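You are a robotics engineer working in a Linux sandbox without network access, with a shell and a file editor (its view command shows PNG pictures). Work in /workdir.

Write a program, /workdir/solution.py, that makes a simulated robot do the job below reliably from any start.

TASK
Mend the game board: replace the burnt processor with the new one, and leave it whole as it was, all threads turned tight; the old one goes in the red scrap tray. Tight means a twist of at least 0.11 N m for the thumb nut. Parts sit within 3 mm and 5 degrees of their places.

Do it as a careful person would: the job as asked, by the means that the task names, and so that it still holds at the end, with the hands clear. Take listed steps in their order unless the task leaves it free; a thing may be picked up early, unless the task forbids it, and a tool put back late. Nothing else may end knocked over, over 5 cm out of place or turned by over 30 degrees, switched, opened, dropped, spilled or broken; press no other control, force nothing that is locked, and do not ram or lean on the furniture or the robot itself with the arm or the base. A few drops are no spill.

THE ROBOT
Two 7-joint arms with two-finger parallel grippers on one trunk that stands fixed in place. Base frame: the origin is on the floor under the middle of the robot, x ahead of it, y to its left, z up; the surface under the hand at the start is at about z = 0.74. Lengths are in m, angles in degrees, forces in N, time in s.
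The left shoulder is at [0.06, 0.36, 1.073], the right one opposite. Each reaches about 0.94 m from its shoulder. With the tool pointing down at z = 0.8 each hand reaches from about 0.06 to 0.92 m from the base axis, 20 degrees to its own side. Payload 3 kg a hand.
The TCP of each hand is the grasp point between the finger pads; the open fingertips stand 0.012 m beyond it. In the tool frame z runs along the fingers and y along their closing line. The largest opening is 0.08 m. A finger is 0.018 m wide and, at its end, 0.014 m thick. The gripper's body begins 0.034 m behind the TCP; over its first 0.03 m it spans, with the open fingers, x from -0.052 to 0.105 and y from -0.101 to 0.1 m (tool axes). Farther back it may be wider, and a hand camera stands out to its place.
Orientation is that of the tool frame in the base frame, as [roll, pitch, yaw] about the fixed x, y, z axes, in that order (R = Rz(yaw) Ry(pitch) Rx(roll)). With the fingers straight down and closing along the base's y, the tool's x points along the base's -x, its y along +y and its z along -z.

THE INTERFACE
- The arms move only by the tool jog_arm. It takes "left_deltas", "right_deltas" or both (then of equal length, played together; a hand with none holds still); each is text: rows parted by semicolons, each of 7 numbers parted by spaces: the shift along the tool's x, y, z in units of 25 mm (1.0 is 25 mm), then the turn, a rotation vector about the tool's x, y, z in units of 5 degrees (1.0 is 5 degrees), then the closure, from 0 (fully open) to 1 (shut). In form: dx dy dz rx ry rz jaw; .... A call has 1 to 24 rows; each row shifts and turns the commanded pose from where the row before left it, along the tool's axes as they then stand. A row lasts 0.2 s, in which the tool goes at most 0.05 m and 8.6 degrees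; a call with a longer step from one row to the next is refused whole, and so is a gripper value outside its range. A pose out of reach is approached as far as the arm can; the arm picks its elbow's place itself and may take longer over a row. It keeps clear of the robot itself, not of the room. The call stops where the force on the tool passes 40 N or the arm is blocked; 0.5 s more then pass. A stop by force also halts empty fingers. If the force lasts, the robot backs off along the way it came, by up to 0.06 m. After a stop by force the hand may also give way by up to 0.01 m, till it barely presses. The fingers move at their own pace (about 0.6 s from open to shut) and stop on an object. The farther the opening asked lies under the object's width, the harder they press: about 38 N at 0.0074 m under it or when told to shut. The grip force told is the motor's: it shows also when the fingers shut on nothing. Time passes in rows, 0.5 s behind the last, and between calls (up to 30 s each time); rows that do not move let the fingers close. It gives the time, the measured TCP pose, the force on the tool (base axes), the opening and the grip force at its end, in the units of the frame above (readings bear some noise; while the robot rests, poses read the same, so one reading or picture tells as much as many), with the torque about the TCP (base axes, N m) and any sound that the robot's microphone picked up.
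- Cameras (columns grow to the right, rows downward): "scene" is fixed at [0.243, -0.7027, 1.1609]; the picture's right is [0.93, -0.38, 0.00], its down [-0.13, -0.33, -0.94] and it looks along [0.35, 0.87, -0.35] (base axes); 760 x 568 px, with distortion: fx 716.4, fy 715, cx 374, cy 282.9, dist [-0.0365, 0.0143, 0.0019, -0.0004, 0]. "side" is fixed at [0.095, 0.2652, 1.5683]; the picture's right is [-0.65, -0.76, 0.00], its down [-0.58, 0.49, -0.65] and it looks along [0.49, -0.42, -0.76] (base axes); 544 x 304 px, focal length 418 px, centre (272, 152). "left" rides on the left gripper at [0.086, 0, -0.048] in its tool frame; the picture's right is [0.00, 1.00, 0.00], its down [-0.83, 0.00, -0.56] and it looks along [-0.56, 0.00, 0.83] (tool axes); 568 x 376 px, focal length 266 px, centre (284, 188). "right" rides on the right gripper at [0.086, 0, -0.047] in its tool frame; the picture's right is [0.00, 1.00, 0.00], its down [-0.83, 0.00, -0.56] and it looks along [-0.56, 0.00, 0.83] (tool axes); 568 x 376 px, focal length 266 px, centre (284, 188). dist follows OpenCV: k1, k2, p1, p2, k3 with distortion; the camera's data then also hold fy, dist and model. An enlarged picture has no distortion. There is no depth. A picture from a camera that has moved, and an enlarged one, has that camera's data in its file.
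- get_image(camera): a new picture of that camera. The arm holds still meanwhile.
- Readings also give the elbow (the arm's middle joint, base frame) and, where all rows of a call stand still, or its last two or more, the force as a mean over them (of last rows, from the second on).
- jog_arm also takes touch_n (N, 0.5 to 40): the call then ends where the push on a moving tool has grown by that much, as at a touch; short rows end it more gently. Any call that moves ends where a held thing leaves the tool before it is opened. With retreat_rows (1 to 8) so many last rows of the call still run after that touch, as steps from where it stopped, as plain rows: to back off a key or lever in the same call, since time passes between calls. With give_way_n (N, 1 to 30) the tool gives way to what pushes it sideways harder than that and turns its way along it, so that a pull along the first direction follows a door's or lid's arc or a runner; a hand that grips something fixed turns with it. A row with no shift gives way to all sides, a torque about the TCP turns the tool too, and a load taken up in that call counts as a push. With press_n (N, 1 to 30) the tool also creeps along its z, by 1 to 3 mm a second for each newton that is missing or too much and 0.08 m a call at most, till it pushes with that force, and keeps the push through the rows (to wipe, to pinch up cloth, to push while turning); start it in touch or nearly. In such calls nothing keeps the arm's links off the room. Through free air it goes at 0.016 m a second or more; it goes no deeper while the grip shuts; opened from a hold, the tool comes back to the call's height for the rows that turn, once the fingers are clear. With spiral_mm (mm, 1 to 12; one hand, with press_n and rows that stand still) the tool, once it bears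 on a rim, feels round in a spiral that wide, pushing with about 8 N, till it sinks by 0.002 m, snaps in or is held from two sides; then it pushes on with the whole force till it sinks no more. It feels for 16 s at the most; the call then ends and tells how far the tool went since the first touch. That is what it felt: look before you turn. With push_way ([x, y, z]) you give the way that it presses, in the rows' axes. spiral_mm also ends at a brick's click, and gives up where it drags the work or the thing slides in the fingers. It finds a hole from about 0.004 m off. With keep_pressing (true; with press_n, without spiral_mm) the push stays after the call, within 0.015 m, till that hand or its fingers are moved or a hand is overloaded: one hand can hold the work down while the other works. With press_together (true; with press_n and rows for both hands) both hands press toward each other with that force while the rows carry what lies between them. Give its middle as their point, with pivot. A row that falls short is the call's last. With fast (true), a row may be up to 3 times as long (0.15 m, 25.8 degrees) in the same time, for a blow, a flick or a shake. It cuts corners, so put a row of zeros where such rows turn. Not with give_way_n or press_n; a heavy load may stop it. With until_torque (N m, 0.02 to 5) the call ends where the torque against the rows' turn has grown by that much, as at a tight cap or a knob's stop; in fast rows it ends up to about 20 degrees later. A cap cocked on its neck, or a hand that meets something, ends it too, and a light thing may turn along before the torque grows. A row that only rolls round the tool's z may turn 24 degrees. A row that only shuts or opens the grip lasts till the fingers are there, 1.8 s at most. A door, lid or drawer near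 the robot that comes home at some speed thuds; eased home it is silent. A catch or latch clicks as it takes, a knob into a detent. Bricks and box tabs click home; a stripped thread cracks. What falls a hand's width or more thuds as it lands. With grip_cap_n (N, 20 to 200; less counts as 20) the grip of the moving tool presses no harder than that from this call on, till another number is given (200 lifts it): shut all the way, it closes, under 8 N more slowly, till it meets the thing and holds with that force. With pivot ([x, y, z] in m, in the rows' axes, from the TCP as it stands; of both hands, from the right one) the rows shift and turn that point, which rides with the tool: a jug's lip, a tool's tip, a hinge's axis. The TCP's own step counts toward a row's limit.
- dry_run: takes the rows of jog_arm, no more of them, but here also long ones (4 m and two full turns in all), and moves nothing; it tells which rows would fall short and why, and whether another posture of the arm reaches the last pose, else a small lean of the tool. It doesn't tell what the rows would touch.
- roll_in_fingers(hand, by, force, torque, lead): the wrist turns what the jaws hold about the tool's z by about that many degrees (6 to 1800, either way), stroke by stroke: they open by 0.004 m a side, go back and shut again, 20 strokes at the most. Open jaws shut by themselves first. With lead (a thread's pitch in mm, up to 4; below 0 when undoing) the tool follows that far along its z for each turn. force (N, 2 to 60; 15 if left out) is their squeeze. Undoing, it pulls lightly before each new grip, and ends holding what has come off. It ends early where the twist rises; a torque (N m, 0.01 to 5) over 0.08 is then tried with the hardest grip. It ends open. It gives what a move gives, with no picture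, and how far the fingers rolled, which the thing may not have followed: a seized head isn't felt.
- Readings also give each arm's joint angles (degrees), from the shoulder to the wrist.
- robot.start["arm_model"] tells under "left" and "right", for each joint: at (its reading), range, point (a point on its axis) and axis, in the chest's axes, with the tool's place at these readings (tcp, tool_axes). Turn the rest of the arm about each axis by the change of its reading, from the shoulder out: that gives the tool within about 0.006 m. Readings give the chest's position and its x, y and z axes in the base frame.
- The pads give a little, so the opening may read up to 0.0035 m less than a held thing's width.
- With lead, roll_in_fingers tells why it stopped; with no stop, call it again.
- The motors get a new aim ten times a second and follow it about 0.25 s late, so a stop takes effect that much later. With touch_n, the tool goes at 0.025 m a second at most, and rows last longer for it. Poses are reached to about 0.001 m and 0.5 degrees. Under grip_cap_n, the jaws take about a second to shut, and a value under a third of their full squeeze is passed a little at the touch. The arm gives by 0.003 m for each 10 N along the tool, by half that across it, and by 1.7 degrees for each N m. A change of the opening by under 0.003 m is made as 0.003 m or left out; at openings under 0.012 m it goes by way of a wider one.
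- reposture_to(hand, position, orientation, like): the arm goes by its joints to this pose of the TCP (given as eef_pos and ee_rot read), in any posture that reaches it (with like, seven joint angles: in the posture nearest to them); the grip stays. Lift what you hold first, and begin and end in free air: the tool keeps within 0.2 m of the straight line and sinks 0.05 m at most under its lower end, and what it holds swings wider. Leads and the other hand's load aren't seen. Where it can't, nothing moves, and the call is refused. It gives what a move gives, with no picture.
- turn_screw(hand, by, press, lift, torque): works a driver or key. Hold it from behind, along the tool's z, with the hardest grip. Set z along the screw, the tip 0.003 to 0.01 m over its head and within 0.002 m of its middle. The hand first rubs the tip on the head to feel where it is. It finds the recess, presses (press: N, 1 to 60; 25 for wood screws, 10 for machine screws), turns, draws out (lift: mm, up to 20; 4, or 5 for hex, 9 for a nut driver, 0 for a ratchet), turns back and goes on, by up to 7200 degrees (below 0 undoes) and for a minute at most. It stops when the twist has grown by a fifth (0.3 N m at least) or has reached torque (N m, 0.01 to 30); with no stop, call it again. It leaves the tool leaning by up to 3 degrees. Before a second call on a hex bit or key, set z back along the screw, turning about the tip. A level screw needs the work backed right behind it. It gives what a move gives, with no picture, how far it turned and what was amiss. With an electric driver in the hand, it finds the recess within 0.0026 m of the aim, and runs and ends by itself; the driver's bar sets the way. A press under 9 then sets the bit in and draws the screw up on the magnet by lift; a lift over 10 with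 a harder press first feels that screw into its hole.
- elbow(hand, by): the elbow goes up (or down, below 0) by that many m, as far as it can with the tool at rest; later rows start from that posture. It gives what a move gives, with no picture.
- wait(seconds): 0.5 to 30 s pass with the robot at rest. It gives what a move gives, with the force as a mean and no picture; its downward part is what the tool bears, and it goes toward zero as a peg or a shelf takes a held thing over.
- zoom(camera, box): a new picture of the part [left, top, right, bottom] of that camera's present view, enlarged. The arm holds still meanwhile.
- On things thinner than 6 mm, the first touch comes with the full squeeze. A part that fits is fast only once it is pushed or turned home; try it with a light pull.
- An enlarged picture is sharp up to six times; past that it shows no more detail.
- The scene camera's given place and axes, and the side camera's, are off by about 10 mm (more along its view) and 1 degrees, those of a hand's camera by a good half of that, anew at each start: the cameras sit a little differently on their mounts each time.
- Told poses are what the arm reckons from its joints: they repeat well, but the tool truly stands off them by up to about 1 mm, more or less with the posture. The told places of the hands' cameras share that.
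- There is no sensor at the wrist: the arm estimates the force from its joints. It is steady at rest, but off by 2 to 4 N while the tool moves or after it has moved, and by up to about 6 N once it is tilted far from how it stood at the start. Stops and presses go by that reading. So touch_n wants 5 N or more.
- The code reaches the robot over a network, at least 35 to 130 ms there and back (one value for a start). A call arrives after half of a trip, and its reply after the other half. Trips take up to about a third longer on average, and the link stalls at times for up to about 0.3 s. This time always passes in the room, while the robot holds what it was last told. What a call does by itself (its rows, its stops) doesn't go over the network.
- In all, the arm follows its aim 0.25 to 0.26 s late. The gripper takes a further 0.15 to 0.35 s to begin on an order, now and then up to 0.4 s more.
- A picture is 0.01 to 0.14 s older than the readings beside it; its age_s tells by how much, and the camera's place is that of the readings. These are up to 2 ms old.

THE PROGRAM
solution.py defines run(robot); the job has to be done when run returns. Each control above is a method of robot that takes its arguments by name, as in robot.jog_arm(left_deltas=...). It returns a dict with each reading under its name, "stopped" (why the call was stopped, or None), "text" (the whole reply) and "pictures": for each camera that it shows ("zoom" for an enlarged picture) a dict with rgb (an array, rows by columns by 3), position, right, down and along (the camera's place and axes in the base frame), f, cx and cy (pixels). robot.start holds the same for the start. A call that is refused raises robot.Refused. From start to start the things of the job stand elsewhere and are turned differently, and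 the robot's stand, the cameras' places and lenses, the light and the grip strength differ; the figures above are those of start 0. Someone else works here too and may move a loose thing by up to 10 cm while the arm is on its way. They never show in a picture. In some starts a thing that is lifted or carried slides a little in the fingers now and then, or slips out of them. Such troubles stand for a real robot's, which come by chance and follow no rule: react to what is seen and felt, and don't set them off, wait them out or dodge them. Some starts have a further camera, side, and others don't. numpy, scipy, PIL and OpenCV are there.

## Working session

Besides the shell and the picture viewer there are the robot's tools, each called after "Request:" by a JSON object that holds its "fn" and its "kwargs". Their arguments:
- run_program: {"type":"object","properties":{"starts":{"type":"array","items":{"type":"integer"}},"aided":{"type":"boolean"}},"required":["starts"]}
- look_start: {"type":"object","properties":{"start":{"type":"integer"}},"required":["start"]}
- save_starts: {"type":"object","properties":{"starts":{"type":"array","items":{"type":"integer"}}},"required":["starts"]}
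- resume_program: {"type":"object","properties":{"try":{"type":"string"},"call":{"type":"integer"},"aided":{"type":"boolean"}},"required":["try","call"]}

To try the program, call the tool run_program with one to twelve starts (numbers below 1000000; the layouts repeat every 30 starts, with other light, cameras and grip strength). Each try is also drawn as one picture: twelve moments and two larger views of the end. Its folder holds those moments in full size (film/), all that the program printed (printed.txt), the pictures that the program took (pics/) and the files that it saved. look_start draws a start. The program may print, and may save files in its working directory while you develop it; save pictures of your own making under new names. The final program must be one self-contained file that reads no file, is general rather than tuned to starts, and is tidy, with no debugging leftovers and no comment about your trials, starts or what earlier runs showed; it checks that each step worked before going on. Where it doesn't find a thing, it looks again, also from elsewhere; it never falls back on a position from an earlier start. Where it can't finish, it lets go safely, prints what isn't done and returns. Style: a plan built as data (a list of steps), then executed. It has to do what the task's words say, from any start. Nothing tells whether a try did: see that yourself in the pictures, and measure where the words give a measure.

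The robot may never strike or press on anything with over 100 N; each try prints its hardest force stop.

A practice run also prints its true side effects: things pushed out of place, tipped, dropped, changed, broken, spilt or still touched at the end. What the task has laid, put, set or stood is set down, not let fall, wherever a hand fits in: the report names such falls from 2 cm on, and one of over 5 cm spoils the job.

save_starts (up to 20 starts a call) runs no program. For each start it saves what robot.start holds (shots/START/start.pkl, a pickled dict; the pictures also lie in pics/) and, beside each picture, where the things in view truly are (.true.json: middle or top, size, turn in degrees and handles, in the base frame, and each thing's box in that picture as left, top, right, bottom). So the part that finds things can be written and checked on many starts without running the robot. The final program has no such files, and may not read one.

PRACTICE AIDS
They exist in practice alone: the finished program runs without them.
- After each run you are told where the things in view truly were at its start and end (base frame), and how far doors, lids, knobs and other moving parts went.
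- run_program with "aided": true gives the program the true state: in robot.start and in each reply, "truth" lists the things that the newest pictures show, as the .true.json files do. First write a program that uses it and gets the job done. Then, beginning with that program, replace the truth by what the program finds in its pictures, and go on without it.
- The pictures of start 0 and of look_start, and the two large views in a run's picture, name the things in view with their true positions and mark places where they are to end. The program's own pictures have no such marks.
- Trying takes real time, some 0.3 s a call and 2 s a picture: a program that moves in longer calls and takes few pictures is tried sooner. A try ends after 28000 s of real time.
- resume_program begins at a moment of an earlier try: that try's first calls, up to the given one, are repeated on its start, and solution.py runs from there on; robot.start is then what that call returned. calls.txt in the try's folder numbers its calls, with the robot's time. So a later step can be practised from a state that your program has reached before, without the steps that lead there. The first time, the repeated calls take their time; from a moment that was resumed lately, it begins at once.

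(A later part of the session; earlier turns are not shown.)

```bash
cd /workdir; cat src/00_head.py src/30_arm.py
```

```text
"""Replace the burnt processor of the game board and put the cooler back on.

The hand cameras find every part by fitting a model of its edges.  PLAN, near
the end of the file, lists the steps of the job; run() carries them out.
"""
import copy
import heapq
import itertools
import math
from dataclasses import dataclass, field

import cv2
import numpy as np
from scipy import fft
from scipy.spatial.transform import Rotation

MM = 0.001
TABLE_Z = 0.74
UP = np.array([0.0, 0.0, 1.0])


class Trouble(Exception):
    """A step did not work out."""


# --------------------------------------------------------------------------
# Poses: 4 x 4 matrices, in metres
# --------------------------------------------------------------------------

def pose_at(x=0.0, y=0.0, z=0.0, yaw=0.0):
    c, s = math.cos(math.radians(yaw)), math.sin(math.radians(yaw))
    return np.array([[c, -s, 0, x], [s, c, 0, y], [0, 0, 1, z], [0, 0, 0, 1.0]])


def pose_of(shift, turn):
    """The pose made of a shift and a rotation vector."""
    pose = np.eye(4)
    pose[:3, :3] = Rotation.from_rotvec(turn).as_matrix()
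    pose[:3, 3] = shift
    return pose


def twist_of(pose):
    """Shift and rotation vector of a pose, as six numbers."""
    return np.r_[pose[:3, 3], Rotation.from_matrix(pose[:3, :3]).as_rotvec()]


def between(first, second):
    """The second pose in the frame of the first."""
    return np.linalg.inv(first) @ second


def apply(pose, points):
    return np.asarray(points, float) @ pose[:3, :3].T + pose[:3, 3]


def unit(vectors):
    return vectors / (np.linalg.norm(vectors, axis=-1, keepdims=True) + 1e-12)


def pitched(degrees):
    return pose_of(0, (0, math.radians(degrees), 0))


def raised(pose, height):
    return pose_at(z=height) @ pose


def at_height(pose, z):
    return raised(pose, z - pose[2, 3])


def yaw_of(pose):
    return math.degrees(math.atan2(pose[1, 0] - pose[0, 1], pose[0, 0] + pose[1, 1]))


def tilt_of(pose):
    return math.degrees(math.acos(min(1.0, max(-1.0, pose[2, 2]))))


def upright(pose):
    return pose_at(*pose[:3, 3], yaw_of(pose))


def wrapped(angle, period=360.0):
    return (angle + period / 2) % period - period / 2


def apart(first, second):
    """Level distance between two poses."""
    return math.hypot(*(first[:2, 3] - second[:2, 3]))


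# --------------------------------------------------------------------------
# One arm and its camera
# --------------------------------------------------------------------------

TO_TOOL = np.array([-1.0, 1.0, -1.0])
NEAR, REACH = 0.295, 0.765  # level distances from the shoulder between which the hand works well
WRIST = (-192.0, 88.0)      # usable range of the wrist's roll
STUD_TOP = TABLE_Z + 73 * MM
CLEAR_Z = STUD_TOP + 14 * MM    # fingers and loads pass over everything at this height
GRIP_N = 28
TOUCH_N = 6
ROLL_ROW = 23.9


def as_text(rows):
    return "; ".join(" ".join("%.5f" % value for value in row) for row in rows)


class Arm:
    def __init__(self, robot, side):
        self.robot, self.side = robot, side
        self.sign = 1 if side == "left" else -1
        self.shoulder = np.array([0.06, 0.36 * self.sign])
        self.read(robot.start)
        self.aim = self.pose
        self.jaw = min(1.0, max(0.0, 1 - self.width / 0.08))
        self.load = None
        picture = robot.start["pictures"][side]
        self.offset = camera_axes(picture).inv().apply(picture["position"] - self.pose[:3, 3])
        self.mount = np.eye(4)
        self.calibrated = False
        self.setbacks = 0       # in the present step

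    def read(self, reply):
        turn = Rotation.from_euler("xyz", reply[self.side + "_ee_rot"], degrees=True)
        self.pose = pose_of(reply[self.side + "_eef_pos"], turn.as_rotvec()) @ np.diag([*TO_TOOL, 1])
        self.width = reply[self.side + "_width"]
        self.squeeze = reply[self.side + "_grasp_force"]
        self.time = reply["time"]
        self.joint7 = reply[self.side + "_joint angles"][6]

    # ---- where the hand can go

    def distance(self, pose):
        return np.linalg.norm(pose[:2, 3] - self.shoulder)

    def strain(self, pose):
        """The distance, with a place too near to the shoulder counted as that much too far."""
        distance = self.distance(pose)
        return distance if distance > NEAR else REACH + NEAR - distance

    def bearing(self, pose):
        x, y = pose[:2, 3] - self.shoulder
        return math.degrees(math.atan2(y, x))

    def wrist_for(self, pose):
        """About the wrist's roll that this hand pose takes."""
        middle = sum(WRIST) / 2
        return middle + wrapped(self.sign * (yaw_of(pose) - self.bearing(pose)) - middle)

    def can_face(self, pose):
        return WRIST[0] <= self.wrist_for(pose) <= WRIST[1]

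    def with_wrist(self, pose, wrist):
        """The upright hand pose at that place that has the wrist at that roll."""
        return pose_at(*pose[:3, 3], self.bearing(pose) + self.sign * wrist)

    def within_reach(self, pose):
        """The pose, moved toward the shoulder or away from it as far as it needs to be."""
        distance = self.distance(pose)
        shift = np.clip(distance, NEAR + 0.015, REACH + 0.015) - distance
        return pose_at(*unit(pose[:2, 3] - self.shoulder) * shift) @ pose

    def swing(self, target):
        """The roll to make first, where the short way round to the target would run the wrist into its stop."""
        present = self.joint7 + wrapped(self.wrist_for(self.aim) - self.joint7)
        swing = self.sign * (self.wrist_for(target) - present) + self.bearing(target) - self.bearing(self.aim)
        return swing if abs(swing) > 70 else 0.0

    def reaches(self, target):
        if not self.can_face(target):
            return False
        if tilt_of(target) < 5:
            return True
        swing, over = self.swing(target), self.over(target)
        corners = [self.aim @ pose_at(yaw=swing), upright(over), over, target]
        rows = self.roll_rows(swing, 90)
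        rows += [row for leg in zip(corners, corners[1:]) for row in self.path_rows(*leg, [0.5, 1])]
        return "every row is in reach" in self.robot.dry_run(**{self.side + "_deltas": as_text(rows)})["text"]

    def hang(self, pose):
        """How far the load, or the hand with a little to spare, reaches below the TCP."""
        fingertips = lowest(pose @ hand_boxes(self.width, self.width)) - 1.3 * MM
        return pose[2, 3] - min(fingertips, lowest(pose @ self.load.hold @ self.load.box) if self.load else math.inf)

    def over(self, pose):
        """The pose, raised as far as it takes to pass over everything."""
        return at_height(pose, max(pose[2, 3], CLEAR_Z + max(self.hang(pose), self.hang(upright(pose)))))

    # ---- moving

    def row(self, shift=(0, 0, 0), turn=(0, 0, 0), jaw=None):
        return [*(TO_TOOL * shift / 0.025), *(TO_TOOL * np.degrees(turn) / 5), self.jaw if jaw is None else jaw]

    def roll_rows(self, degrees, most=ROLL_ROW, jaw=None):
        count = math.ceil(abs(degrees) / most - 1e-6)
        return [self.row(turn=(0, 0, math.radians(degrees) / count), jaw=jaw) for _ in range(count)]

    def path_rows(self, start, end, fractions):
        turn = twist_of(between(start, end))[3:]
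        rows = []
        for done, reached in zip([0.0, *fractions], fractions):
            axes = start[:3, :3] @ Rotation.from_rotvec(turn * done).as_matrix()
            rows.append(self.row(axes.T @ (end - start)[:3, 3] * (reached - done), turn * (reached - done)))
        return rows

    def play(self, rows, **options):
        """Run the rows.  Returns why they stopped early, if they did."""
        for first in range(0, len(rows), 24):
            batch = rows[first:first + 24]
            reply = self.robot.jog_arm(**{self.side + "_deltas": as_text(batch)}, **options)
            self.read(reply)
            self.jaw = batch[-1][6]
            for row in batch:
                self.aim = self.aim @ pose_of(TO_TOOL * row[:3] * 0.025, np.radians(TO_TOOL * row[3:6] * 5))
            short = "out of reach" in reply["text"]
            if reply["stopped"] or short or "press_n" in options:
                self.aim = self.pose
            if self.load and ("left the tool" in (reply["stopped"] or "") or not self.holds(self.load)):
                raise Trouble("the %s slipped out of the hand" % self.unload("loose").name)
            if short:
                raise Trouble("a pose is out of the %s arm's reach" % self.side)
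            if reply["stopped"]:
                return reply["stopped"]
        return None

    def move(self, target, swing=0.0):
        """Go through free air in a straight line, easing in and out."""
        lag = (self.pose - self.aim)[:3, 3]
        if np.linalg.norm(lag) > 1.5 * MM:
            self.aim = pose_at(*lag) @ self.aim
        start = self.aim @ pose_at(yaw=swing)
        change = twist_of(between(start, target))
        stride = 0.025 if self.load else 0.045
        count = math.ceil(1e-6 + math.pi / 2 * max(np.linalg.norm(change[:3]) / stride,
                                                   math.degrees(np.linalg.norm(change[3:])) / 8.4))
        fractions = (1 - np.cos(np.arange(1, count + 1) * math.pi / count)) / 2
        if self.play(self.roll_rows(swing) + self.path_rows(start, target, fractions)):
            raise Trouble("the %s arm was stopped on its way" % self.side)

    def rise(self):
        """Get the hand upright and above everything."""
        if tilt_of(self.aim) > 60:
            self.move(self.aim @ pose_at(z=0.05))
            self.move(upright(self.aim @ pose_at(z=0.15)))
        over = self.over(self.aim)
        if over[2, 3] > self.aim[2, 3] + 2 * MM:
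            self.move(over)
        if tilt_of(self.aim) > 5:
            self.move(upright(self.aim))

    def travel(self, target):
        """Go to the target by a way that passes over everything."""
        self.rise()
        over = self.over(target)
        level = upright(over) if tilt_of(target) > 5 else over
        self.move(level, self.swing(level))
        if level is not over:
            self.move(over)
        if over[2, 3] > target[2, 3] + 1e-6:
            self.move(target)

    def settle(self, target):
        """Go to the target and take out what the arm is then still off by."""
        self.move(target)
        for allowed in np.linspace(0.3, 0.65, 8) * MM:
            error = (target - self.pose)[:3, 3]
            if math.hypot(*error[:2]) < allowed and abs(error[2]) < 0.7 * MM:
                break
            self.play([self.row(0.5 * self.aim[:3, :3].T @ error)])

    def feel(self, *legs, way=UP, touch=TOUCH_N):
        """Go with or against the way through (height, step) legs.  Tells whether something was met."""
        rows, start = [], way @ self.pose[:3, 3]
        height = start
        for goal, step in legs:
            count = round(abs(goal - height) / step)
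            if (goal - height) * (legs[-1][0] - start) > 0 and count:
                rows += [self.row(way @ self.aim[:3, :3] * (goal - height) / count)] * count
                height = goal
        return bool(rows and self.play(rows, touch_n=touch))

    # ---- gripping

    def open(self, width):
        self.play([self.row(jaw=1 - width / 0.08)])

    def shut(self):
        self.play([self.row(jaw=1.0)], grip_cap_n=GRIP_N)

    def holds(self, part):
        return self.squeeze > 5 and -4 * MM < self.width - part.width < 3.5 * MM

    def take_load(self, part, hold):
        self.load, part.hold, part.place = part, hold, "hand"

    def unload(self, place):
        part, self.load = self.load, None
        part.pose, part.place = self.pose @ part.hold, place
        return part

    # ---- looking

    def look(self):
        self.play([self.row()])
        picture = self.robot.get_image(camera=self.side)["pictures"][self.side]
        return View(picture, self.pose[:3, 3], self.offset, self.mount)

    def zoom(self, view, points):
        """An enlarged picture of these points in the view just taken."""
        rows, columns = view.rgb.shape[:2]
        pixels, _ = view.project(points)
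        low, high = pixels.min(0) - 8, pixels.max(0) + 8
        half = np.clip(max((high - low) / (columns, rows)), 1 / 6, 1) * np.array([columns, rows]) / 2
        middle = np.clip((low + high) / 2, half, (columns, rows) - half)
        box = [int(value) for value in (*(middle - half), *(middle + half))]
        picture = self.robot.zoom(camera=self.side, box=box)["pictures"]["zoom"]
        return View(picture, self.pose[:3, 3], self.offset, self.mount)
```

```bash
cd /workdir; cat src/35_parts.py src/40_bench.py
```

```text
# --------------------------------------------------------------------------
# The parts, and the ways to hold them
# --------------------------------------------------------------------------

PITCH = 0.7 * MM
THREAD = 4 * MM             # a seated nut rises this far before it is free
LEAN = (-26.0, 48.0)        # how far the hand can pitch with its fingertips on the mat
FLOORS = {"mat": TABLE_Z, "scrap": TABLE_Z + 4 * MM, "spares": TABLE_Z + 12 * MM}


@dataclass(eq=False)
class Part:
    name: str
    shape: Shape
    seat: np.ndarray            # its place, in the board's frame
    width: float
    grip: float                 # height of the TCP over its foot when held
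    opening: float
    place: str = "seat"         # seat, hand, one of FLOORS, or loose: anywhere and any way up
    pose: np.ndarray = None     # where it was last seen or let go
    hold: np.ndarray = None     # its pose in the hand
    nudge: float = 0.0          # correction to the grip in the seat, learnt from misses
    tried: list = field(default_factory=list)       # grasps that did not lead on

    @property
    def box(self):
        return boxes((self.width / MM, self.width / MM, 0, self.shape.height / MM, 0, 0))

    def sits(self, pose, board):
        """Whether the part is in its seat when it has this pose."""
        error = between(board @ self.seat, pose)
        if self.shape is NUT:
            return math.hypot(*error[:2, 3]) < 2 * MM and abs(error[2, 3]) < THREAD - 0.8 * MM and tilt_of(error) < 8
        return (np.linalg.norm(error[:3, 3]) < 2.2 * MM and tilt_of(error) < 3
                and abs(wrapped(yaw_of(error), self.shape.period)) < 3)

    def held_plainly(self, hold):
        """Whether the part is held the way that it goes into its seat."""
        return (tilt_of(hold) < 3 and np.linalg.norm(hold[:3, 3] + self.grip * UP) < 2.5 * MM
                and (self.shape is NUT or abs(wrapped(yaw_of(hold), 180)) < 10))

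    def way_down(self, hold):
        """The hand's pitch for setting the part down, and the tilt that the part then has.

        A square part that is nearly upside down is laid flat that way, to be turned over by the two hands.
        """
        pitch = math.degrees(math.atan2(hold[0, 2], hold[2, 2]))
        wanted = 180 if self.shape is not NUT and abs(pitch) > 135 else 0
        lean = float(np.clip(wrapped(wanted - pitch), *LEAN))
        return lean, abs(wrapped(pitch + lean))

    def effort(self, hold):
        """A cost for what it takes to get the part from this hold to standing upright on the mat."""
        lean, tilt = self.way_down(hold)
        if tilt > 179:
            return 6 + abs(lean) / 20
        falls_back = tilt > (110 if self.shape is NUT else 92)
        return abs(lean) / 60 + min(tilt / 12, 2.5 + tilt / 60) + 5 * falls_back

    def grasps(self):
        """Every way to straddle the part: a cost for how poor the grip is, the hand's pose and the opening."""
        half_z = self.shape.height / 2
        half_x = 1.5 * MM if self.shape is NUT else self.width / 2
        middle, deepest = self.pose @ pose_at(z=half_z), self.grip - half_z
        if self.shape is NUT:
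            yaws = math.degrees(math.atan2(middle[2, 1], middle[2, 0])) + np.arange(0, 360, 15)
        else:
            yaws = np.arange(0, 360, 90)
        for yaw, pitch in itertools.product(yaws, range(0, 360, 6)):
            if tilt_of(middle @ pose_at(yaw=yaw) @ pitched(pitch)) > LEAN[1] + 1:
                continue
            sine, cosine = math.sin(math.radians(pitch)), math.cos(math.radians(pitch))
            top = 1 / max(abs(sine) / half_x, abs(cosine) / half_z) + 12 * MM
            rises = {deepest, max(deepest, top - 7 * MM), max(deepest, top - 4.2 * MM)}
            for rise, side, opening in itertools.product(rises, (0, -1, 1), (self.opening, self.width + 7 * MM)):
                along = side * max(0.0, half_x - 9 * MM) * math.copysign(1, cosine)
                hand = middle @ pose_at(yaw=yaw) @ pose_at(x=along) @ pitched(pitch) @ pose_at(side * 5.5 * MM, 0, rise)
                yield (rise - deepest) / (8 * MM) + 0.4 * abs(side) + 0.6 * (opening < self.opening), hand, opening


def make_parts():
    def part(name, shape, seat, width, grip, opening, place="seat"):
        return Part(name, shape, pose_at(*np.array(seat) * MM), width * MM, grip * MM, opening * MM, place)

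    parts = [
        part("first nut", NUT, (*STUDS[0], 66), 17, 14, 28),
        part("second nut", NUT, (*STUDS[1], 66), 17, 14, 28),
        part("fan guard", GUARD, (0, 0, 60), 50, 13.6, 64),
        part("fan", FAN, (0, 0, 45), 50, 16, 64),
        part("heat sink", SINK, (0, 0, 25), 50, 19, 64),
        part("burnt processor", PROCESSOR, (0, 0, 17), 27.5, 15.4, 40),
        part("new processor", PROCESSOR, (0, 0, 17), 27.5, 15.4, 40, "spares"),
    ]
    return {part.name: part for part in parts}


def turned_like(shape, pose, model):
    """Of the poses in which the shape looks the same, the one turned most like the model."""
    gap = yaw_of(between(pose, model))
    return pose @ pose_at(yaw=gap - wrapped(gap, shape.period) if shape.period else gap)


def right_colour(part, view, pose):
    """Tells the burnt processor from the new one, where its lid shows."""
    if part.shape is not PROCESSOR or tilt_of(pose) > 45:
        return True
    red, _, blue = colour_at(view, pose, [(x, y, 8) for x, y in ((-11, 6), (-11, 11), (11, 11), (11, -11))])
    return (red > 1.35 * blue) == (part.name == "burnt processor")


def tray_kind(view, pose):
    red, green, blue = colour_at(view, pose, [(x, y, 4) for x in (-27, 27) for y in (-27, 0, 27)])
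    if green < 0.56 * red and 0.7 * green < blue < 0.57 * red:
        return "scrap"
    return "spares" if green < 0.88 * red and blue > green else None


# --------------------------------------------------------------------------
# The bench: where everything is
# --------------------------------------------------------------------------

def honeycomb(pitch, radius):
    """Points of a hexagonal grid round the origin, the nearest first."""
    grid = [pitch * np.array([i + j / 2, j * 0.866]) for i, j in itertools.product(range(-4, 5), repeat=2)]
    return sorted((point for point in grid if math.hypot(*point) < radius), key=lambda point: math.hypot(*point))


def cube(centre, half):
    return centre + half * np.array(list(itertools.product((-1, 1), (-1, 1), (-0.5, 0.5))))


ROUND_THE_BOARD = ((65, 0.15), (-20, 0.19), (-105, 0.15), (-185, 0.19), (-145, 0.16), (-60, 0.16), (20, 0.16))
TILES = honeycomb(0.05, 0.105)
VANTAGES = [(np.zeros(2), wrist) for wrist in (30, -90, -170)] + [(shift, 30) for shift in honeycomb(0.19, 0.2)[1:]]


class Bench:
    def __init__(self, robot):
        self.robot = robot
        self.arms = [Arm(robot, "left"), Arm(robot, "right")]
        self.active = None
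        self.parts = make_parts()
        self.board = None
        self.trays = {}
        self.mat = None         # its hue
        self.free = None        # places on it, and the room round each

    # ---- the arms

    @property
    def time(self):
        return max(arm.time for arm in self.arms)

    def rest(self, arm):
        """Put the hand beyond the reach of the other one."""
        arm.travel(pose_at(0.58, 0.52 * arm.sign, 1.0))

    def use(self, arm):
        """Make that arm the working one, with the other out of its way."""
        if arm is not self.active:
            for other in self.arms:
                if other is not arm and self.active in (None, other):
                    self.rest(other)
            self.active = arm
        return arm

    def arm_for(self, *poses):
        """The arm that reaches the poses best.  Where both do, they take turns after every three setbacks."""
        strain = {arm: max(arm.strain(pose) for pose in poses) for arm in self.arms}
        return min(self.arms, key=lambda arm: (max(strain[arm], REACH), arm.setbacks // 3, strain[arm]))

    def ready(self, arm):
        self.use(arm)
        if not arm.calibrated:
            self.calibrate(arm)
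        return arm

    def calibrate(self, arm):
        """Learn how the camera sits on the hand from four views round the board."""
        self.see_board(arm)
        views, poses = [], []
        for wrist, height in ROUND_THE_BOARD:
            place = arm.within_reach(raised(self.board @ pose_at(y=-0.015), height))
            arm.travel(arm.with_wrist(place, wrist))
            view = arm.look()
            pose = self.spot_board(view, self.board[:2, 3], 0.03)
            if pose is not None:
                views.append(view)
                poses.append(pose)
            if len(views) == 4:
                break
        else:
            raise Trouble("lost sight of the board")
        shares = [agreement(BOARD, pose, [view]) for view, pose in zip(views, poses)]
        terms = np.vstack([np.c_[np.eye(3)[:, :2], -view.pose[:3, :3]] for view in views])
        seen = np.concatenate([pose[:3, 3] - (0, 0, TABLE_Z) for pose in poses])
        x, y, *shift = np.linalg.lstsq(terms, seen, rcond=None)[0]
        for view in views:
            view.mount = arm.mount @ pose_at(*shift)
        spans = (3, 2, 1.5, 1.2, 1, 0.7, 0.5, 0.5)
        board, _ = fit(BOARD, pose_at(x, y, TABLE_Z, yaw_of(poses[1])), views, LEVEL, spans, calibrate=True)
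        if any(agreement(BOARD, board, [view]) < 0.65 * share for view, share in zip(views, shares)):
            raise Trouble("the views of the board disagree")
        self.board, arm.mount, arm.calibrated = board, views[0].mount, True

    # ---- the board, the trays and the mat

    def survey(self, arms):
        """Views of the whole bench from high up, one after another."""
        for x, y in ((0.38, 0.14), (0.54, 0.28), (0.54, 0.0), (0.40, 0.40)):
            for arm in arms:
                self.use(arm).travel(pose_at(x, y * arm.sign, 1.04))
                yield arm.look()

    def spot_board(self, view, centre, radius):
        """The board's pose as the view shows it, or None.  A camera not yet calibrated leaves its height open."""
        if self.active.calibrated:
            free, feet = slack(20, 0.7, 0.15, 20), [TABLE_Z]
        else:
            free, feet = slack(20, 20, 1, 20), TABLE_Z + np.linspace(-0.02, 0.02, 5)
        found = [pair for foot in feet for pair in find(BOARD, view, centre, radius, foot, free)]
        pose, share = max(found, key=lambda pair: pair[1], default=(None, 0))
        return fit(BOARD, pose, [view], free, (0.7, 0.5))[0] if share > 0.33 else None

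    def track_board(self, view, centre, radius):
        """Note where this view shows the board.  Tells whether it does."""
        pose = self.spot_board(view, centre, radius)
        if pose is not None:
            height = pose[2, 3] if self.active.calibrated else TABLE_Z
            self.board = at_height(upright(pose), np.clip(height, TABLE_Z - MM, TABLE_Z + MM))
        return pose is not None

    def find_board(self):
        views = self.survey([self.active] if self.active else self.arms)
        if not any(self.track_board(view, view.pose[:2, 3] + (0.25, 0), 0.36) for view in views):
            raise Trouble("the board is nowhere to be seen")

    def see_board(self, arm):
        """Look at the board from right above it, and return that view."""
        for _ in range(4):
            place = arm.within_reach(raised(self.board, 0.135))
            arm.travel(place if arm.can_face(place) else arm.with_wrist(place, 70))
            view, before = arm.look(), self.board
            if not self.track_board(view, before[:2, 3], 0.13):
                self.find_board()
            elif apart(before, self.board) < 0.015:
                return view
        raise Trouble("the board can't be made out")

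    def spot_tray(self, view, kind, centre, radius):
        for score, pose in search_level(TRAY, view.reds(), centre, radius, TABLE_Z, count=8):
            if score > 0.45 and tray_kind(view, pose) == kind:
                self.trays[kind] = pose_at(*pose[:3, 3], wrapped(yaw_of(pose), 90))
                return True
        return False

    def tray(self, kind):
        """Where that tray stands; it is looked for if that isn't known."""
        if kind in self.trays:
            return self.trays[kind]
        for arm in self.arms if kind == "scrap" else self.arms[::-1]:
            for view in self.survey([arm]):
                if self.spot_tray(view, kind, view.pose[:2, 3] + (0.25, 0), 0.4):
                    return self.trays[kind]
        raise Trouble("the %s tray is nowhere to be seen" % kind)

    def map_mat(self):
        """Find bare places on the mat, before and beside the board, that both arms reach."""
        arm = self.ready(self.arm_for(self.board))
        cell, centre, bare = 5 * MM, self.board[:2, 3] - (0.1, 0), False
        for side in (0, 0.14, -0.14):
            arm.travel(arm.within_reach(pose_at(max(0.34, centre[0] - 0.12), centre[1] + side, 1.0)))
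            seen, self.mat = bare_mat(arm.look(), centre, 0.32, cell, self.mat)
            bare = bare | seen
            room = cv2.distanceTransform(np.pad(bare, 1).astype(np.uint8), cv2.DIST_L2, 5)[1:-1:2, 1:-1:2] * cell
            spots, room = centre + (2 * np.argwhere(room > 0.04) - len(bare) // 2) * cell, room[room > 0.04]
            good = (np.linalg.norm(spots - self.board[:2, 3], axis=1) > 0.16) & (spots[:, 0] < self.board[0, 3] + 0.02)
            for other in self.arms:
                distances = np.linalg.norm(spots - other.shoulder, axis=1)
                good &= (distances > NEAR + 0.06) & (distances < REACH - 0.045)
            self.free = spots[good], room[good]
            if good.sum() > 350:
                return
        if good.sum() < 60:
            raise Trouble("there is no room on the mat")

    def others(self, part):
        """The other parts whose place is known, each with its pose."""
        return [(other, self.board @ other.seat if other.place == "seat" else other.pose)
                for other in self.parts.values()
                if other is not part and (other.place == "seat" or other.pose is not None)]

    def standing(self, part):
        """Boxes round all that is known to stand on the bench, but for this part."""
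        things = [self.board @ BOARD_BOXES] + [pose @ other.box for other, pose in self.others(part)]
        things += [tray @ TRAY_BOXES for tray in self.trays.values()]
        return np.concatenate(things + ([self.trays["spares"] @ PAD_BOX] if "spares" in self.trays else []))

    def leaflet_foot(self, pose):
        """The nearest that the leaflet behind the board can stand, given that something lies at that pose."""
        return pose_at(max(self.board[0, 3] + 0.11, pose[0, 3] + 0.04), self.board[1, 3], TABLE_Z)

    def free_spot(self, part, wanted):
        """A place on the bare mat near the board, with the wanted room round it if that can be had."""
        spots, room = self.free
        posts = np.array([pose_at(*spot, TABLE_Z) for spot in spots]) @ boxes((1, 1, 0, 80, 0, 0))
        room = np.minimum(room, gaps(posts, self.standing(part)).min(1))
        from_stack = np.linalg.norm(spots - self.board[:2, 3], axis=1)
        cost = from_stack - 3 * np.minimum(room, wanted)
        cost += 30 * (np.maximum(0, 0.052 - room) + np.maximum(0, 0.16 - from_stack))
        return pose_at(*spots[cost.argmin()], TABLE_Z, yaw_of(self.board))

    # ---- parts that stand where they were put

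    def locate(self, arm, part):
        """See where the part is now."""
        if part.place == "seat":
            found = self.see_seated(arm, part)
        else:
            found = part.place in FLOORS and self.see_standing(arm, part)
        if not found:
            self.trace(arm, part)

    def see_seated(self, arm, part):
        view = self.see_board(arm)
        part.pose = seat = self.board @ part.seat
        if part.shape is NUT:
            close = arm.zoom(view, apply(raised(seat, 2 * MM), NUT.points))
            x, y, _ = seat[:3, 3] - view.pose[:3, 3]
            facing = pose_at(*seat[:3, 3], math.degrees(math.atan2(y, x)))
            pose, share = max((fit(NUT, raised(facing, rise * MM), [close], UP_OR_ACROSS, (1.5, 1, 0.7, 0.5))
                               for rise in (0, 2, 4)), key=lambda found: found[1])
            part.pose = at_height(seat, pose[2, 3])
            return share > 0.5 and pose[2, 3] > seat[2, 3] - 1.5 * MM
        pose = self.examine(arm, view, part, seat, slack(1.5, 1, 1, 2))
        if pose is None or not part.sits(pose, self.board):
            return False
        part.pose = at_height(upright(pose), seat[2, 3])
        return True

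    def see_standing(self, arm, part):
        foot, back = FLOORS[part.place], 0.0
        for _ in range(4):
            arm.travel(arm.within_reach(pose_at(part.pose[0, 3] - back, part.pose[1, 3], foot + 0.105)))
            pose = self.spot(arm, arm.look(), part, foot)
            if pose is None and back:
                break
            if pose is None:
                back = 0.1
                continue
            right_below, part.pose, back = not back and apart(pose, part.pose) < 0.03, pose, 0.0
            if right_below:
                return True
        return False

    def spot(self, arm, view, part, foot):
        """Search the view for the part, standing upright at that height."""
        found = [pose for pose, share in find(part.shape, view, part.pose[:2, 3], 0.13, foot)
                 if share > 0.25 and all(apart(pose, other) > 0.015 for _, other in self.others(part))]
        for pose in found[:2]:
            pose = self.examine(arm, view, part, pose, slack(20, 0.7, 0.3, 20))
            if pose is not None and abs(pose[2, 3] - foot) < 2.5 * MM:
                return turned_like(part.shape, upright(pose), part.pose)
        return None

    def examine(self, arm, view, part, pose, free):
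        """Fit the part closely in an enlarged picture.  Returns its pose, or None if it isn't there."""
        close = arm.zoom(view, apply(pose, part.shape.points))
        pose, share = fit(part.shape, pose, [close], free, (2, 1.4, 1, 0.7, 0.5, 0.4))
        return pose if share > 0.55 and right_colour(part, close, pose) else None

    # ---- parts that may lie anywhere, any way up

    def trace(self, arm, part):
        """Search round the part's last place for it."""
        threaded, part.place = part.shape is NUT and part.place == "seat", "loose"
        self.see_board(arm)
        known = [other.shape.middle(pose) for other, pose in self.others(part)]

        def possible(pose):
            middle = part.shape.middle(pose)
            return middle[2] > TABLE_Z - 8 * MM and all(math.dist(middle, other) > 8 * MM for other in known)

        for lead in self.leads(arm, part, possible):
            pose = self.inspect(arm, part, lead)
            if pose is not None and possible(pose):
                part.pose = turned_like(part.shape, pose, part.pose)
                on_stud = threaded and apart(pose, self.board @ part.seat) < 2.5 * MM and tilt_of(pose) < 8
                part.place = "seat" if on_stud or part.sits(pose, self.board) else "loose"
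                return
            known.append(part.shape.middle(lead))
        raise Trouble("the %s is nowhere to be seen" % part.name)

    def look_for(self, arm, part, place):
        """A view from that place, or from as near to it as the hand can turn in front of the leaflet."""
        farthest = self.leaflet_foot(part.pose)[0, 3] + (place[2, 3] - TABLE_Z) / 2 - 0.105
        arm.travel(pose_at(x=min(0.0, farthest - place[0, 3])) @ place)
        return arm.look()

    def leads(self, arm, part, possible):
        """Poses in which something like the part shows, from one vantage after another."""
        shape = part.shape
        for shift, wrist in VANTAGES:
            centre = part.pose[:2, 3] + shift
            place = arm.with_wrist(pose_at(*centre, 0.95), wrist) @ pose_at(x=-0.04)
            if not 0.25 < place[0, 3] < self.leaflet_foot(part.pose)[0, 3] + 0.05:
                continue
            view, found = self.look_for(arm, part, arm.within_reach(place)), [(0.0, None)]
            for tile in centre + TILES:
                middle = np.r_[tile, TABLE_Z + 0.02]
                if (not view.shows(view.project(middle)[0])
                        or bare_mat(view, tile, 0.04, 3 * MM, self.mat)[0].mean() > 0.99):
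                    continue
                sight = middle - view.pose[:3, 3]
                centres = [middle + sight * rise / sight[2] for rise in (-0.01, 0.012, 0.034, 0.056)]
                centres = centres[:2] + [high for high in centres[2:] if math.dist(high[:2], self.board[:2, 3]) < 0.07]
                close = arm.zoom(view, cube(middle, 0.03 + shape.radius))
                found += [(support, pose) for support, pose in guesses(shape, close, centres, 0.032, 30)
                          if possible(pose) and right_colour(part, close, pose)][:1]
                if found[-1][0] > 0.5:
                    break
            for support, pose in sorted(found, key=lambda guess: -guess[0])[:2]:
                if support > 0.12 and possible(pose):
                    yield pose

    def inspect(self, arm, part, lead):
        """Look at a lead from three sides.  Returns the part's pose, or None if it isn't the part."""
        shape, middle = part.shape, part.shape.middle(lead)
        views, poses = [], [lead]
        for wrist in (60, -60, -180):
            place = arm.with_wrist(arm.within_reach(pose_at(*middle[:2], max(0.85, middle[2] + 0.095))), wrist)
            views.append(arm.zoom(self.look_for(arm, part, place), cube(middle, shape.radius + 0.012)))
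            poses += [pose for _, pose in guesses(shape, views[-1], [middle], 0.012 + 0.2 * shape.radius, 12)[:3]]
        _, pose = agreed(shape, poses, views)
        alike = np.mean([likeness(shape, pose, view) for view in views]) > 0.37
        return pose if alike and sum(right_colour(part, view, pose) for view in views) > 1 else None
```

```bash
cd /workdir; cat src/45_job.py src/50_plan.py
```

```text
# --------------------------------------------------------------------------
# The job
# --------------------------------------------------------------------------

STROKE = 11 * ROLL_ROW
TIGHT_NM = 0.15
FIRM_N = 36                 # grip for the last stroke on a nut
SLIDES = ((0, 0), (-3, 0), (3, 0), (0, -3), (-3, -3), (3, -3), (0, -6))     # of a part in the fingers, in mm
MEETING = np.array([0.45, 0.0, 0.98])   # where one hand passes a part to the other


class Job(Bench):
    def bring(self, name, place):
        """Get a part to its seat, the mat or the scrap tray, and see that it is there."""
        part = self.parts[name]
        if part.place == "spares" and part.pose is None:
            part.pose = self.tray("spares")
        for _ in range(8):
            arm = self.ready(self.arm_to_bring(part, place))
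            self.locate(arm, part)
            if part.place == place:
                return part.tried.clear()
            if part.shape is NUT and part.place == "seat":
                self.unscrew(arm, part)
            else:
                self.pick(arm, part, place)
            if not self.suits(arm, part, part.hold, place):
                upside_down = part.shape is not NUT and tilt_of(part.hold) > 177
                self.park(self.turn_over(arm, part) if upside_down else arm, part)
                continue
            part.tried.clear()
            if place == "scrap":
                return self.throw_out(arm, part)
            self.mount(arm, part)
        raise Trouble("the %s doesn't get there" % name)

    def goal(self, part, place):
        return self.tray("scrap") if place == "scrap" else self.board @ part.seat

    def arm_to_bring(self, part, place):
        start = self.board @ part.seat if part.place == "seat" else part.pose
        arm = self.arm_for(start) if place == "mat" else self.arm_for(start, self.goal(part, place))
        if part.place == place and self.active.strain(start) < REACH:
            return self.active
        return arm if arm.strain(start) < REACH else self.arm_for(start)

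    def suits(self, arm, part, hold, place):
        """Whether this arm can bring the part there with this hold, without laying it down in between."""
        goal = self.goal(part, place)
        if place == "mat" or arm.strain(goal) > REACH and arm is not self.arm_for(goal):
            return False
        return place == "scrap" or (part.held_plainly(hold)
                                    and (part.shape is NUT or arm.can_face(goal @ np.linalg.inv(hold))))

    # ---- taking

    def choose(self, arm, part, options):
        """The best of the (cost, hand pose, opening) options, with the room round the hand counted in."""
        standing = np.concatenate([self.standing(part), BENCH_BOX, self.leaflet_foot(options[0][1]) @ LEAFLET_BOX])
        queue = [(option[0], False, number) for number, option in enumerate(options)]
        heapq.heapify(queue)
        while queue:
            cost, counted, number = heapq.heappop(queue)
            _, hand, opening = options[number]
            if counted and arm.reaches(hand):
                return hand, opening
            if not counted:
                way = [hand, hand @ pose_at(z=0.015), hand @ pose_at(z=0.03), raised(hand, 0.015), raised(hand, 0.04)]
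                moving = np.concatenate([pose @ hand_boxes(part.width, opening) for pose in way])
                heapq.heappush(queue, (cost + crowding(moving, standing), True, number))
        raise Trouble("the hand can't get at the %s" % part.name)

    def plan_grasp(self, arm, part, place):
        if part.place == "seat":
            grasp = at_height(part.pose, TABLE_Z + part.seat[2, 3] + part.grip + part.nudge)
            return grasp if arm.can_face(grasp) else grasp @ pose_at(yaw=180), part.opening
        options = []
        for cost, hand, opening in part.grasps():
            hold = between(hand, part.pose)
            cost += tilt_of(hand) / 60 + abs(arm.wrist_for(hand) - 20) / 1000
            cost += 0 if self.suits(arm, part, hold, place) else 1 + part.effort(hold)
            cost += sum(3 * math.exp(-np.linalg.norm(twist_of(between(hand, tried)) / slack(6, 6, 30, 30)))
                        for tried in part.tried)
            options.append((cost, hand, opening))
        return self.choose(arm, part, options)

    def pick(self, arm, part, place):
        """Grip a part that is free, and lift it clear."""
        if arm.strain(part.pose) > REACH + 0.02 and arm is not self.arm_for(part.pose):
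            raise Trouble("the %s is out of this arm's reach" % part.name)
        grasp, opening = self.plan_grasp(arm, part, place)
        part.tried.append(grasp)
        way, near = grasp[:3, 2], grasp @ pose_at(z=0.03)
        arm.jaw = 1 - opening / 0.08
        arm.travel(arm.over(near))
        depth = way @ grasp[:3, 3]
        if tilt_of(grasp) < 1 or not arm.feel((near[2, 3], 5 * MM)):
            arm.feel((depth + 4 * MM, 5 * MM), (depth, 2 * MM), way=way)
        if way @ arm.pose[:3, 3] > depth + 2.5 * MM:
            raise Trouble("the hand can't get down to the %s" % part.name)
        arm.settle(grasp)
        arm.shut()
        if not arm.holds(part):
            part.nudge = np.clip(part.nudge + math.copysign(0.7 * MM, arm.width - part.width), -1.5 * MM, 1.5 * MM)
            raise Trouble("the grip missed the %s" % part.name)
        self.lift(arm, part, pose_at(*between(arm.pose, grasp)[:3, 3] * (1, 0, 1)) @ between(grasp, part.pose))

    def lift(self, arm, part, hold):
        start, came_from = arm.pose[2, 3], part.place
        arm.take_load(part, hold)
        if came_from not in FLOORS and arm.feel((start + 6 * MM, 2 * MM), (arm.over(arm.aim)[2, 3], 5 * MM), touch=9):
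            arm.feel((start, 2 * MM))
            on_stud = part.shape is NUT and apart(arm.pose @ hold, self.board @ part.seat) < 3 * MM
            arm.unload("seat" if on_stud else "loose")
            raise Trouble("the %s doesn't come free" % part.name)
        arm.rise()

    def turn_over(self, giver, part):
        """Pass a part that is held upside down to the other hand, which takes it from the other side."""
        taker = next(arm for arm in self.arms if arm is not giver)
        self.active, taker.jaw = None, 1 - (part.opening + 6 * MM) / 0.08
        facing = {}
        for arm, yaw in ((giver, -90 * giver.sign), (taker, 0)):
            arm.travel(pose_at(*MEETING + (0, 0.2 * arm.sign, 0), yaw))
            facing[arm] = pose_of(MEETING, (-math.pi / 2 * arm.sign, 0, 0)) @ pose_at(yaw=yaw)
        giver.move(facing[giver] @ pose_at(z=0.03))
        grasp = facing[taker].copy()
        grasp[:3, 3] = part.shape.middle(giver.pose @ part.hold) + grasp[:3, 2] * (part.grip - part.shape.height / 2)
        taker.move(grasp @ pose_at(z=0.06))
        depth = grasp[:3, 2] @ grasp[:3, 3]
        if taker.feel((depth, 4 * MM), way=grasp[:3, 2]):
            raise Trouble("the hands can't meet round the %s" % part.name)
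        taker.settle(grasp)
        taker.shut()
        if not taker.holds(part):
            raise Trouble("the grip missed the %s" % part.name)
        giver.unload("loose")
        taker.take_load(part, pose_at(0, 0, -part.grip, 90 * round(yaw_of(between(taker.pose, part.pose)) / 90)))
        giver.open(part.opening + 6 * MM)
        return self.use(taker)

    # ---- putting

    def release(self, arm, part, place):
        arm.unload(place)
        arm.open(part.opening)
        arm.rise()

    def set_down(self, arm, part, spot, place, lean=0.0):
        """Lower the part in the hand until it stands on the spot, and let go."""
        options = []
        for turn in range(-180, 180, 30):
            hand = spot @ pose_at(yaw=turn - yaw_of(part.hold)) @ pitched(lean)
            options.append((abs(turn) / 180, at_height(hand, FLOORS[place] + arm.hang(hand)), part.opening))
        hand, _ = self.choose(arm, part, options)
        arm.travel(raised(hand, 0.02))
        arm.feel((hand[2, 3] + 8 * MM, 4 * MM), (hand[2, 3], 2 * MM))
        self.release(arm, part, place if tilt_of(arm.pose @ part.hold) < 8 else "loose")

    def park(self, arm, part):
        lean, _ = part.way_down(part.hold)
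        lean = lean if abs(lean) > 3 else 0.0
        self.set_down(arm, part, self.free_spot(part, 0.12 if abs(lean) > 10 else 0.07), "mat", lean)

    def see_scrap_tray(self, arm):
        for _ in range(3):
            tray = self.trays["scrap"]
            arm.travel(arm.within_reach(pose_at(*tray[:2, 3], CLEAR_Z + 0.02)))
            if not self.spot_tray(arm.look(), "scrap", tray[:2, 3], 0.13):
                del self.trays["scrap"]
                break
            if apart(tray, self.trays["scrap"]) < 10 * MM:
                return self.trays["scrap"]
        raise Trouble("the scrap tray isn't where it was seen")

    def throw_out(self, arm, part):
        self.set_down(arm, part, self.see_scrap_tray(arm), "scrap")
        self.locate(arm, part)
        part.place = "loose"
        x, y, z = apply(np.linalg.inv(self.see_scrap_tray(arm)), part.shape.middle(part.pose))
        if max(abs(x), abs(y)) > 0.04 or z > 0.025:
            raise Trouble("the %s isn't in the scrap tray" % part.name)
        part.place = "scrap"

    def check_hold(self, arm, view, part):
        """Measure how the part sits in the fingers."""
        expected = arm.pose @ part.hold
        close = arm.zoom(view, apply(expected, part.shape.points))
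        pose, share = fit(part.shape, expected, [close], slack(0.6, 0.4, 0.4, 1), (1.2, 0.8, 0.5, 0.4))
        if share < 0.78:
            slides = [arm.pose @ pose_at(x * MM, 0, z * MM) @ part.hold for x, z in SLIDES]
            slid, better = max((fit(part.shape, slide, [close], slack(4, 4, 8, 2), (4, 3, 2, 1.4, 1, 0.7, 0.5, 0.4))
                                for slide in slides), key=lambda found: found[1])
            if better > max(0.6, share + 0.15):
                pose, share = slid, better
        hold = between(arm.pose, pose)
        if share < 0.45 or tilt_of(hold) > 3 or part.shape is NUT and math.hypot(*hold[:2, 3]) > 1.7 * MM:
            raise Trouble("the %s has shifted in the fingers" % part.name)
        part.hold = pose_at(*hold[:3, 3], 0 if part.shape is NUT else yaw_of(hold))

    def line_up(self, arm, part):
        """Bring the part in the hand just over its place.  Returns the hand's pose for it seated."""
        for attempt in range(5):
            before = self.board @ part.seat
            hover = at_height(before, STUD_TOP + 5 * MM) @ np.linalg.inv(part.hold)
            if part.shape is NUT:
                hover = arm.with_wrist(hover, 30)
            if apart(arm.pose, hover) < 0.01:
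                arm.move(hover, arm.swing(hover))
            else:
                arm.travel(hover)
            view = arm.look()
            if not self.track_board(view, self.board[:2, 3], 0.13) and attempt < 2:
                self.see_board(arm)
            elif apart(before, self.board @ part.seat) < 4 * MM:
                self.check_hold(arm, view, part)
                seat = self.board @ part.seat
                if part.shape is NUT:
                    seat = pose_at(*seat[:3, 3], yaw_of(arm.aim))
                return seat @ np.linalg.inv(part.hold)
        raise Trouble("the board can't be made out")

    def insert(self, arm, part, entry, depth):
        """Lower the part onto its place, which begins entry above the seat, until it is depth above it."""
        for attempt in range(3):
            goal = self.line_up(arm, part)
            seated = goal[2, 3]
            arm.settle(raised(goal, entry + 2.5 * MM))
            arm.feel((seated + max(depth, entry - 4 * MM), 1.2 * MM), (seated + depth + 3 * MM, 4 * MM),
                     (seated + depth - 1.5 * MM, 1.5 * MM))
            if arm.pose[2, 3] > seated + depth + 1.5 * MM and attempt:
                arm.play([arm.row()] * 3, press_n=8, spiral_mm=3)
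            if arm.pose[2, 3] < seated + depth + 1.5 * MM:
                return
            arm.feel((STUD_TOP + 5 * MM - part.hold[2, 3], 3 * MM), touch=12)
        raise Trouble("the %s doesn't go into its place" % part.name)

    def mount(self, arm, part):
        entry = 4.5 * MM if part.shape is PROCESSOR else STUD_TOP - TABLE_Z - part.seat[2, 3]
        self.insert(arm, part, entry, THREAD if part.shape is NUT else 0.0)
        if part.shape is not NUT:
            return self.release(arm, part, "seat")
        arm.unload("seat")
        room = arm.wrist_for(arm.aim) - WRIST[0] if arm.sign > 0 else WRIST[1] - arm.wrist_for(arm.aim)
        self.stroke(arm, part, -min(room, STROKE), back=0)

    # ---- threads

    def rise_of(self, nut):
        """How far a nut stood above its seat when it was last seen on its stud."""
        if nut.place != "seat":
            raise Trouble("the %s isn't on its thread" % nut.name)
        return between(self.board @ nut.seat, nut.pose)[2, 3]

    def straddle(self, arm, nut, rise, way):
        """Put the open fingers round a nut, the wrist wound up for strokes that way (1 undoes)."""
        place = raised(self.board @ nut.seat, nut.grip + max(0.0, rise))
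        place = arm.with_wrist(place, 72 if way * arm.sign < 0 else 72 - STROKE)
        arm.jaw = 1 - nut.opening / 0.08
        arm.travel(raised(place, 0.02))
        if arm.feel((place[2, 3], 4 * MM)) and arm.pose[2, 3] > place[2, 3] + 2 * MM:
            raise Trouble("the hand can't get down to the %s" % nut.name)
        arm.settle(place)

    def stroke(self, arm, nut, degrees, back=None, grip=GRIP_N):
        """Grip, turn, let go and turn back."""
        wide = 1 - nut.opening / 0.08
        rows = [arm.row(jaw=1.0), *arm.roll_rows(degrees, jaw=1.0), arm.row(jaw=wide)]
        if arm.play(rows + arm.roll_rows(-degrees if back is None else back, jaw=wide), grip_cap_n=grip):
            raise Trouble("the hand was stopped while turning the %s" % nut.name)

    def unscrew(self, arm, nut):
        """Turn the nut off its stud and lift it clear."""
        for _ in range(5):
            rise = self.rise_of(nut)
            strokes = min(4, round((THREAD - 0.4 * MM - rise) / PITCH * 360 / STROKE))
            self.straddle(arm, nut, rise, 1)
            if strokes < 2:
                break
            for _ in range(strokes):
                self.stroke(arm, nut, STROKE)
            self.locate(arm, nut)
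        else:
            raise Trouble("the %s doesn't turn" % nut.name)
        reply = self.robot.roll_in_fingers(hand=arm.side, by=-900, lead=-PITCH / MM, force=20)
        arm.read(reply)
        arm.aim, arm.jaw, nut.place = arm.pose, 1 - nut.opening / 0.08, "loose"
        if "come off" not in reply["text"]:
            raise Trouble("the %s doesn't come off" % nut.name)
        arm.shut()
        self.lift(arm, nut, pose_at(z=-nut.grip))

    def run_down(self, name, gap):
        """Set a nut on its stud and turn it down to about that gap above its seat."""
        nut, before = self.parts[name], math.inf
        self.bring(name, "seat")
        arm, rise = self.active, self.rise_of(nut)
        while gap + 0.5 * MM < rise < before - 0.3 * MM:
            self.straddle(arm, nut, rise - MM, -1)
            for _ in range(min(4, math.ceil((rise - gap) / PITCH * 360 / STROKE))):
                self.stroke(arm, nut, -STROKE)
            self.locate(arm, nut)
            before, rise = rise, self.rise_of(nut)
        if rise > 2 * MM:
            nut.place = "loose"
            raise Trouble("the %s doesn't go down its thread" % name)

    def tighten(self, name):
        """Get a nut onto its seat and turn it tight.

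        A stop by torque lets the wrist spring back with the nut, so the last stroke is one in which the fingers slip.
        """
        self.run_down(name, 0.0)
        arm, nut = self.active, self.parts[name]
        self.straddle(arm, nut, self.rise_of(nut) - MM, -1)
        self.twist_home(arm, nut)
        self.stroke(arm, nut, -STROKE, back=0, grip=FIRM_N)

    def twist_home(self, arm, nut):
        """Turn the nut slowly until it has twice in a row resisted with more than the twist needed."""
        start, resisted = arm.aim, 0
        for _ in range(7):
            arm.shut()
            stopped = arm.play(arm.roll_rows(-160, 8), until_torque=TIGHT_NM)
            resisted = resisted + 1 if stopped and "torque" in stopped else 0
            arm.open(nut.opening)
            arm.move(start, arm.swing(start))
            if resisted == 2:
                return
        raise Trouble("the %s doesn't come tight" % nut.name)

    # ---- leaving off

    def withdraw(self):
        for arm in self.arms:
            if arm.load:
                arm.feel((TABLE_Z, 4 * MM))
                self.release(arm, arm.load, "loose")
            self.rest(arm)

    def recover(self):
        """Get to a safe state: the hands up, and nothing in them."""
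        for arm in sorted(self.arms, key=lambda arm: arm.load is not None):
            if arm.load is None and arm.jaw == 1:
                arm.open(min(0.08, arm.width + 0.012))
            arm.feel((arm.over(arm.pose)[2, 3], 4 * MM), touch=15)
            if arm.load:
                self.park(self.use(arm), arm.load)


# --------------------------------------------------------------------------
# The plan
# --------------------------------------------------------------------------

PLAN = [
    ("find the board", Job.find_board),
    ("find room on the mat", Job.map_mat),
    ("take off the first nut", Job.bring, "first nut", "mat"),
    ("take off the second nut", Job.bring, "second nut", "mat"),
    ("take off the fan guard", Job.bring, "fan guard", "mat"),
    ("take off the fan", Job.bring, "fan", "mat"),
    ("take off the heat sink", Job.bring, "heat sink", "mat"),
    ("put the burnt processor in the scrap tray", Job.bring, "burnt processor", "scrap"),
    ("put in the new processor", Job.bring, "new processor", "seat"),
    ("put on the heat sink", Job.bring, "heat sink", "seat"),
    ("put on the fan", Job.bring, "fan", "seat"),
    ("put on the fan guard", Job.bring, "fan guard", "seat"),
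    ("run the first nut down loosely, which keeps the cooler level", Job.run_down, "first nut", 1.0 * MM),
    ("screw the second nut tight", Job.tighten, "second nut"),
    ("screw the first nut tight", Job.tighten, "first nut"),
    ("make sure that the second nut is still tight", Job.tighten, "second nut"),
    ("take the hands away", Job.withdraw),
]
ATTEMPTS = 10
PATIENCE = 1200     # seconds after which a step is not begun again


def attempt(job, action, *arguments):
    """Run one action.  Tells whether it worked."""
    try:
        action(job, *arguments)
        return True
    except Exception as trouble:
        print("  trouble:", trouble)
        return False


def carry_out(job, action, *arguments):
    """Try a step until it works, going back to a safe state after each failure."""
    began = job.time
    for arm in job.arms:
        arm.setbacks = 0
    for _ in range(ATTEMPTS):
        if attempt(job, action, *arguments):
            return True
        if job.active:
            job.active.setbacks += 1
        if not any(attempt(job, Job.recover) for _ in range(3)) or job.time > began + PATIENCE:
            break
    return False


def run(robot):
    job = Job(robot)
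    for number, (_, action, *arguments) in enumerate(PLAN):
        if not carry_out(job, action, *arguments):
            attempt(job, Job.withdraw)
            print("Not done:", "; ".join(step[0] for step in PLAN[number:]))
            return
    print("The board is mended.")
```

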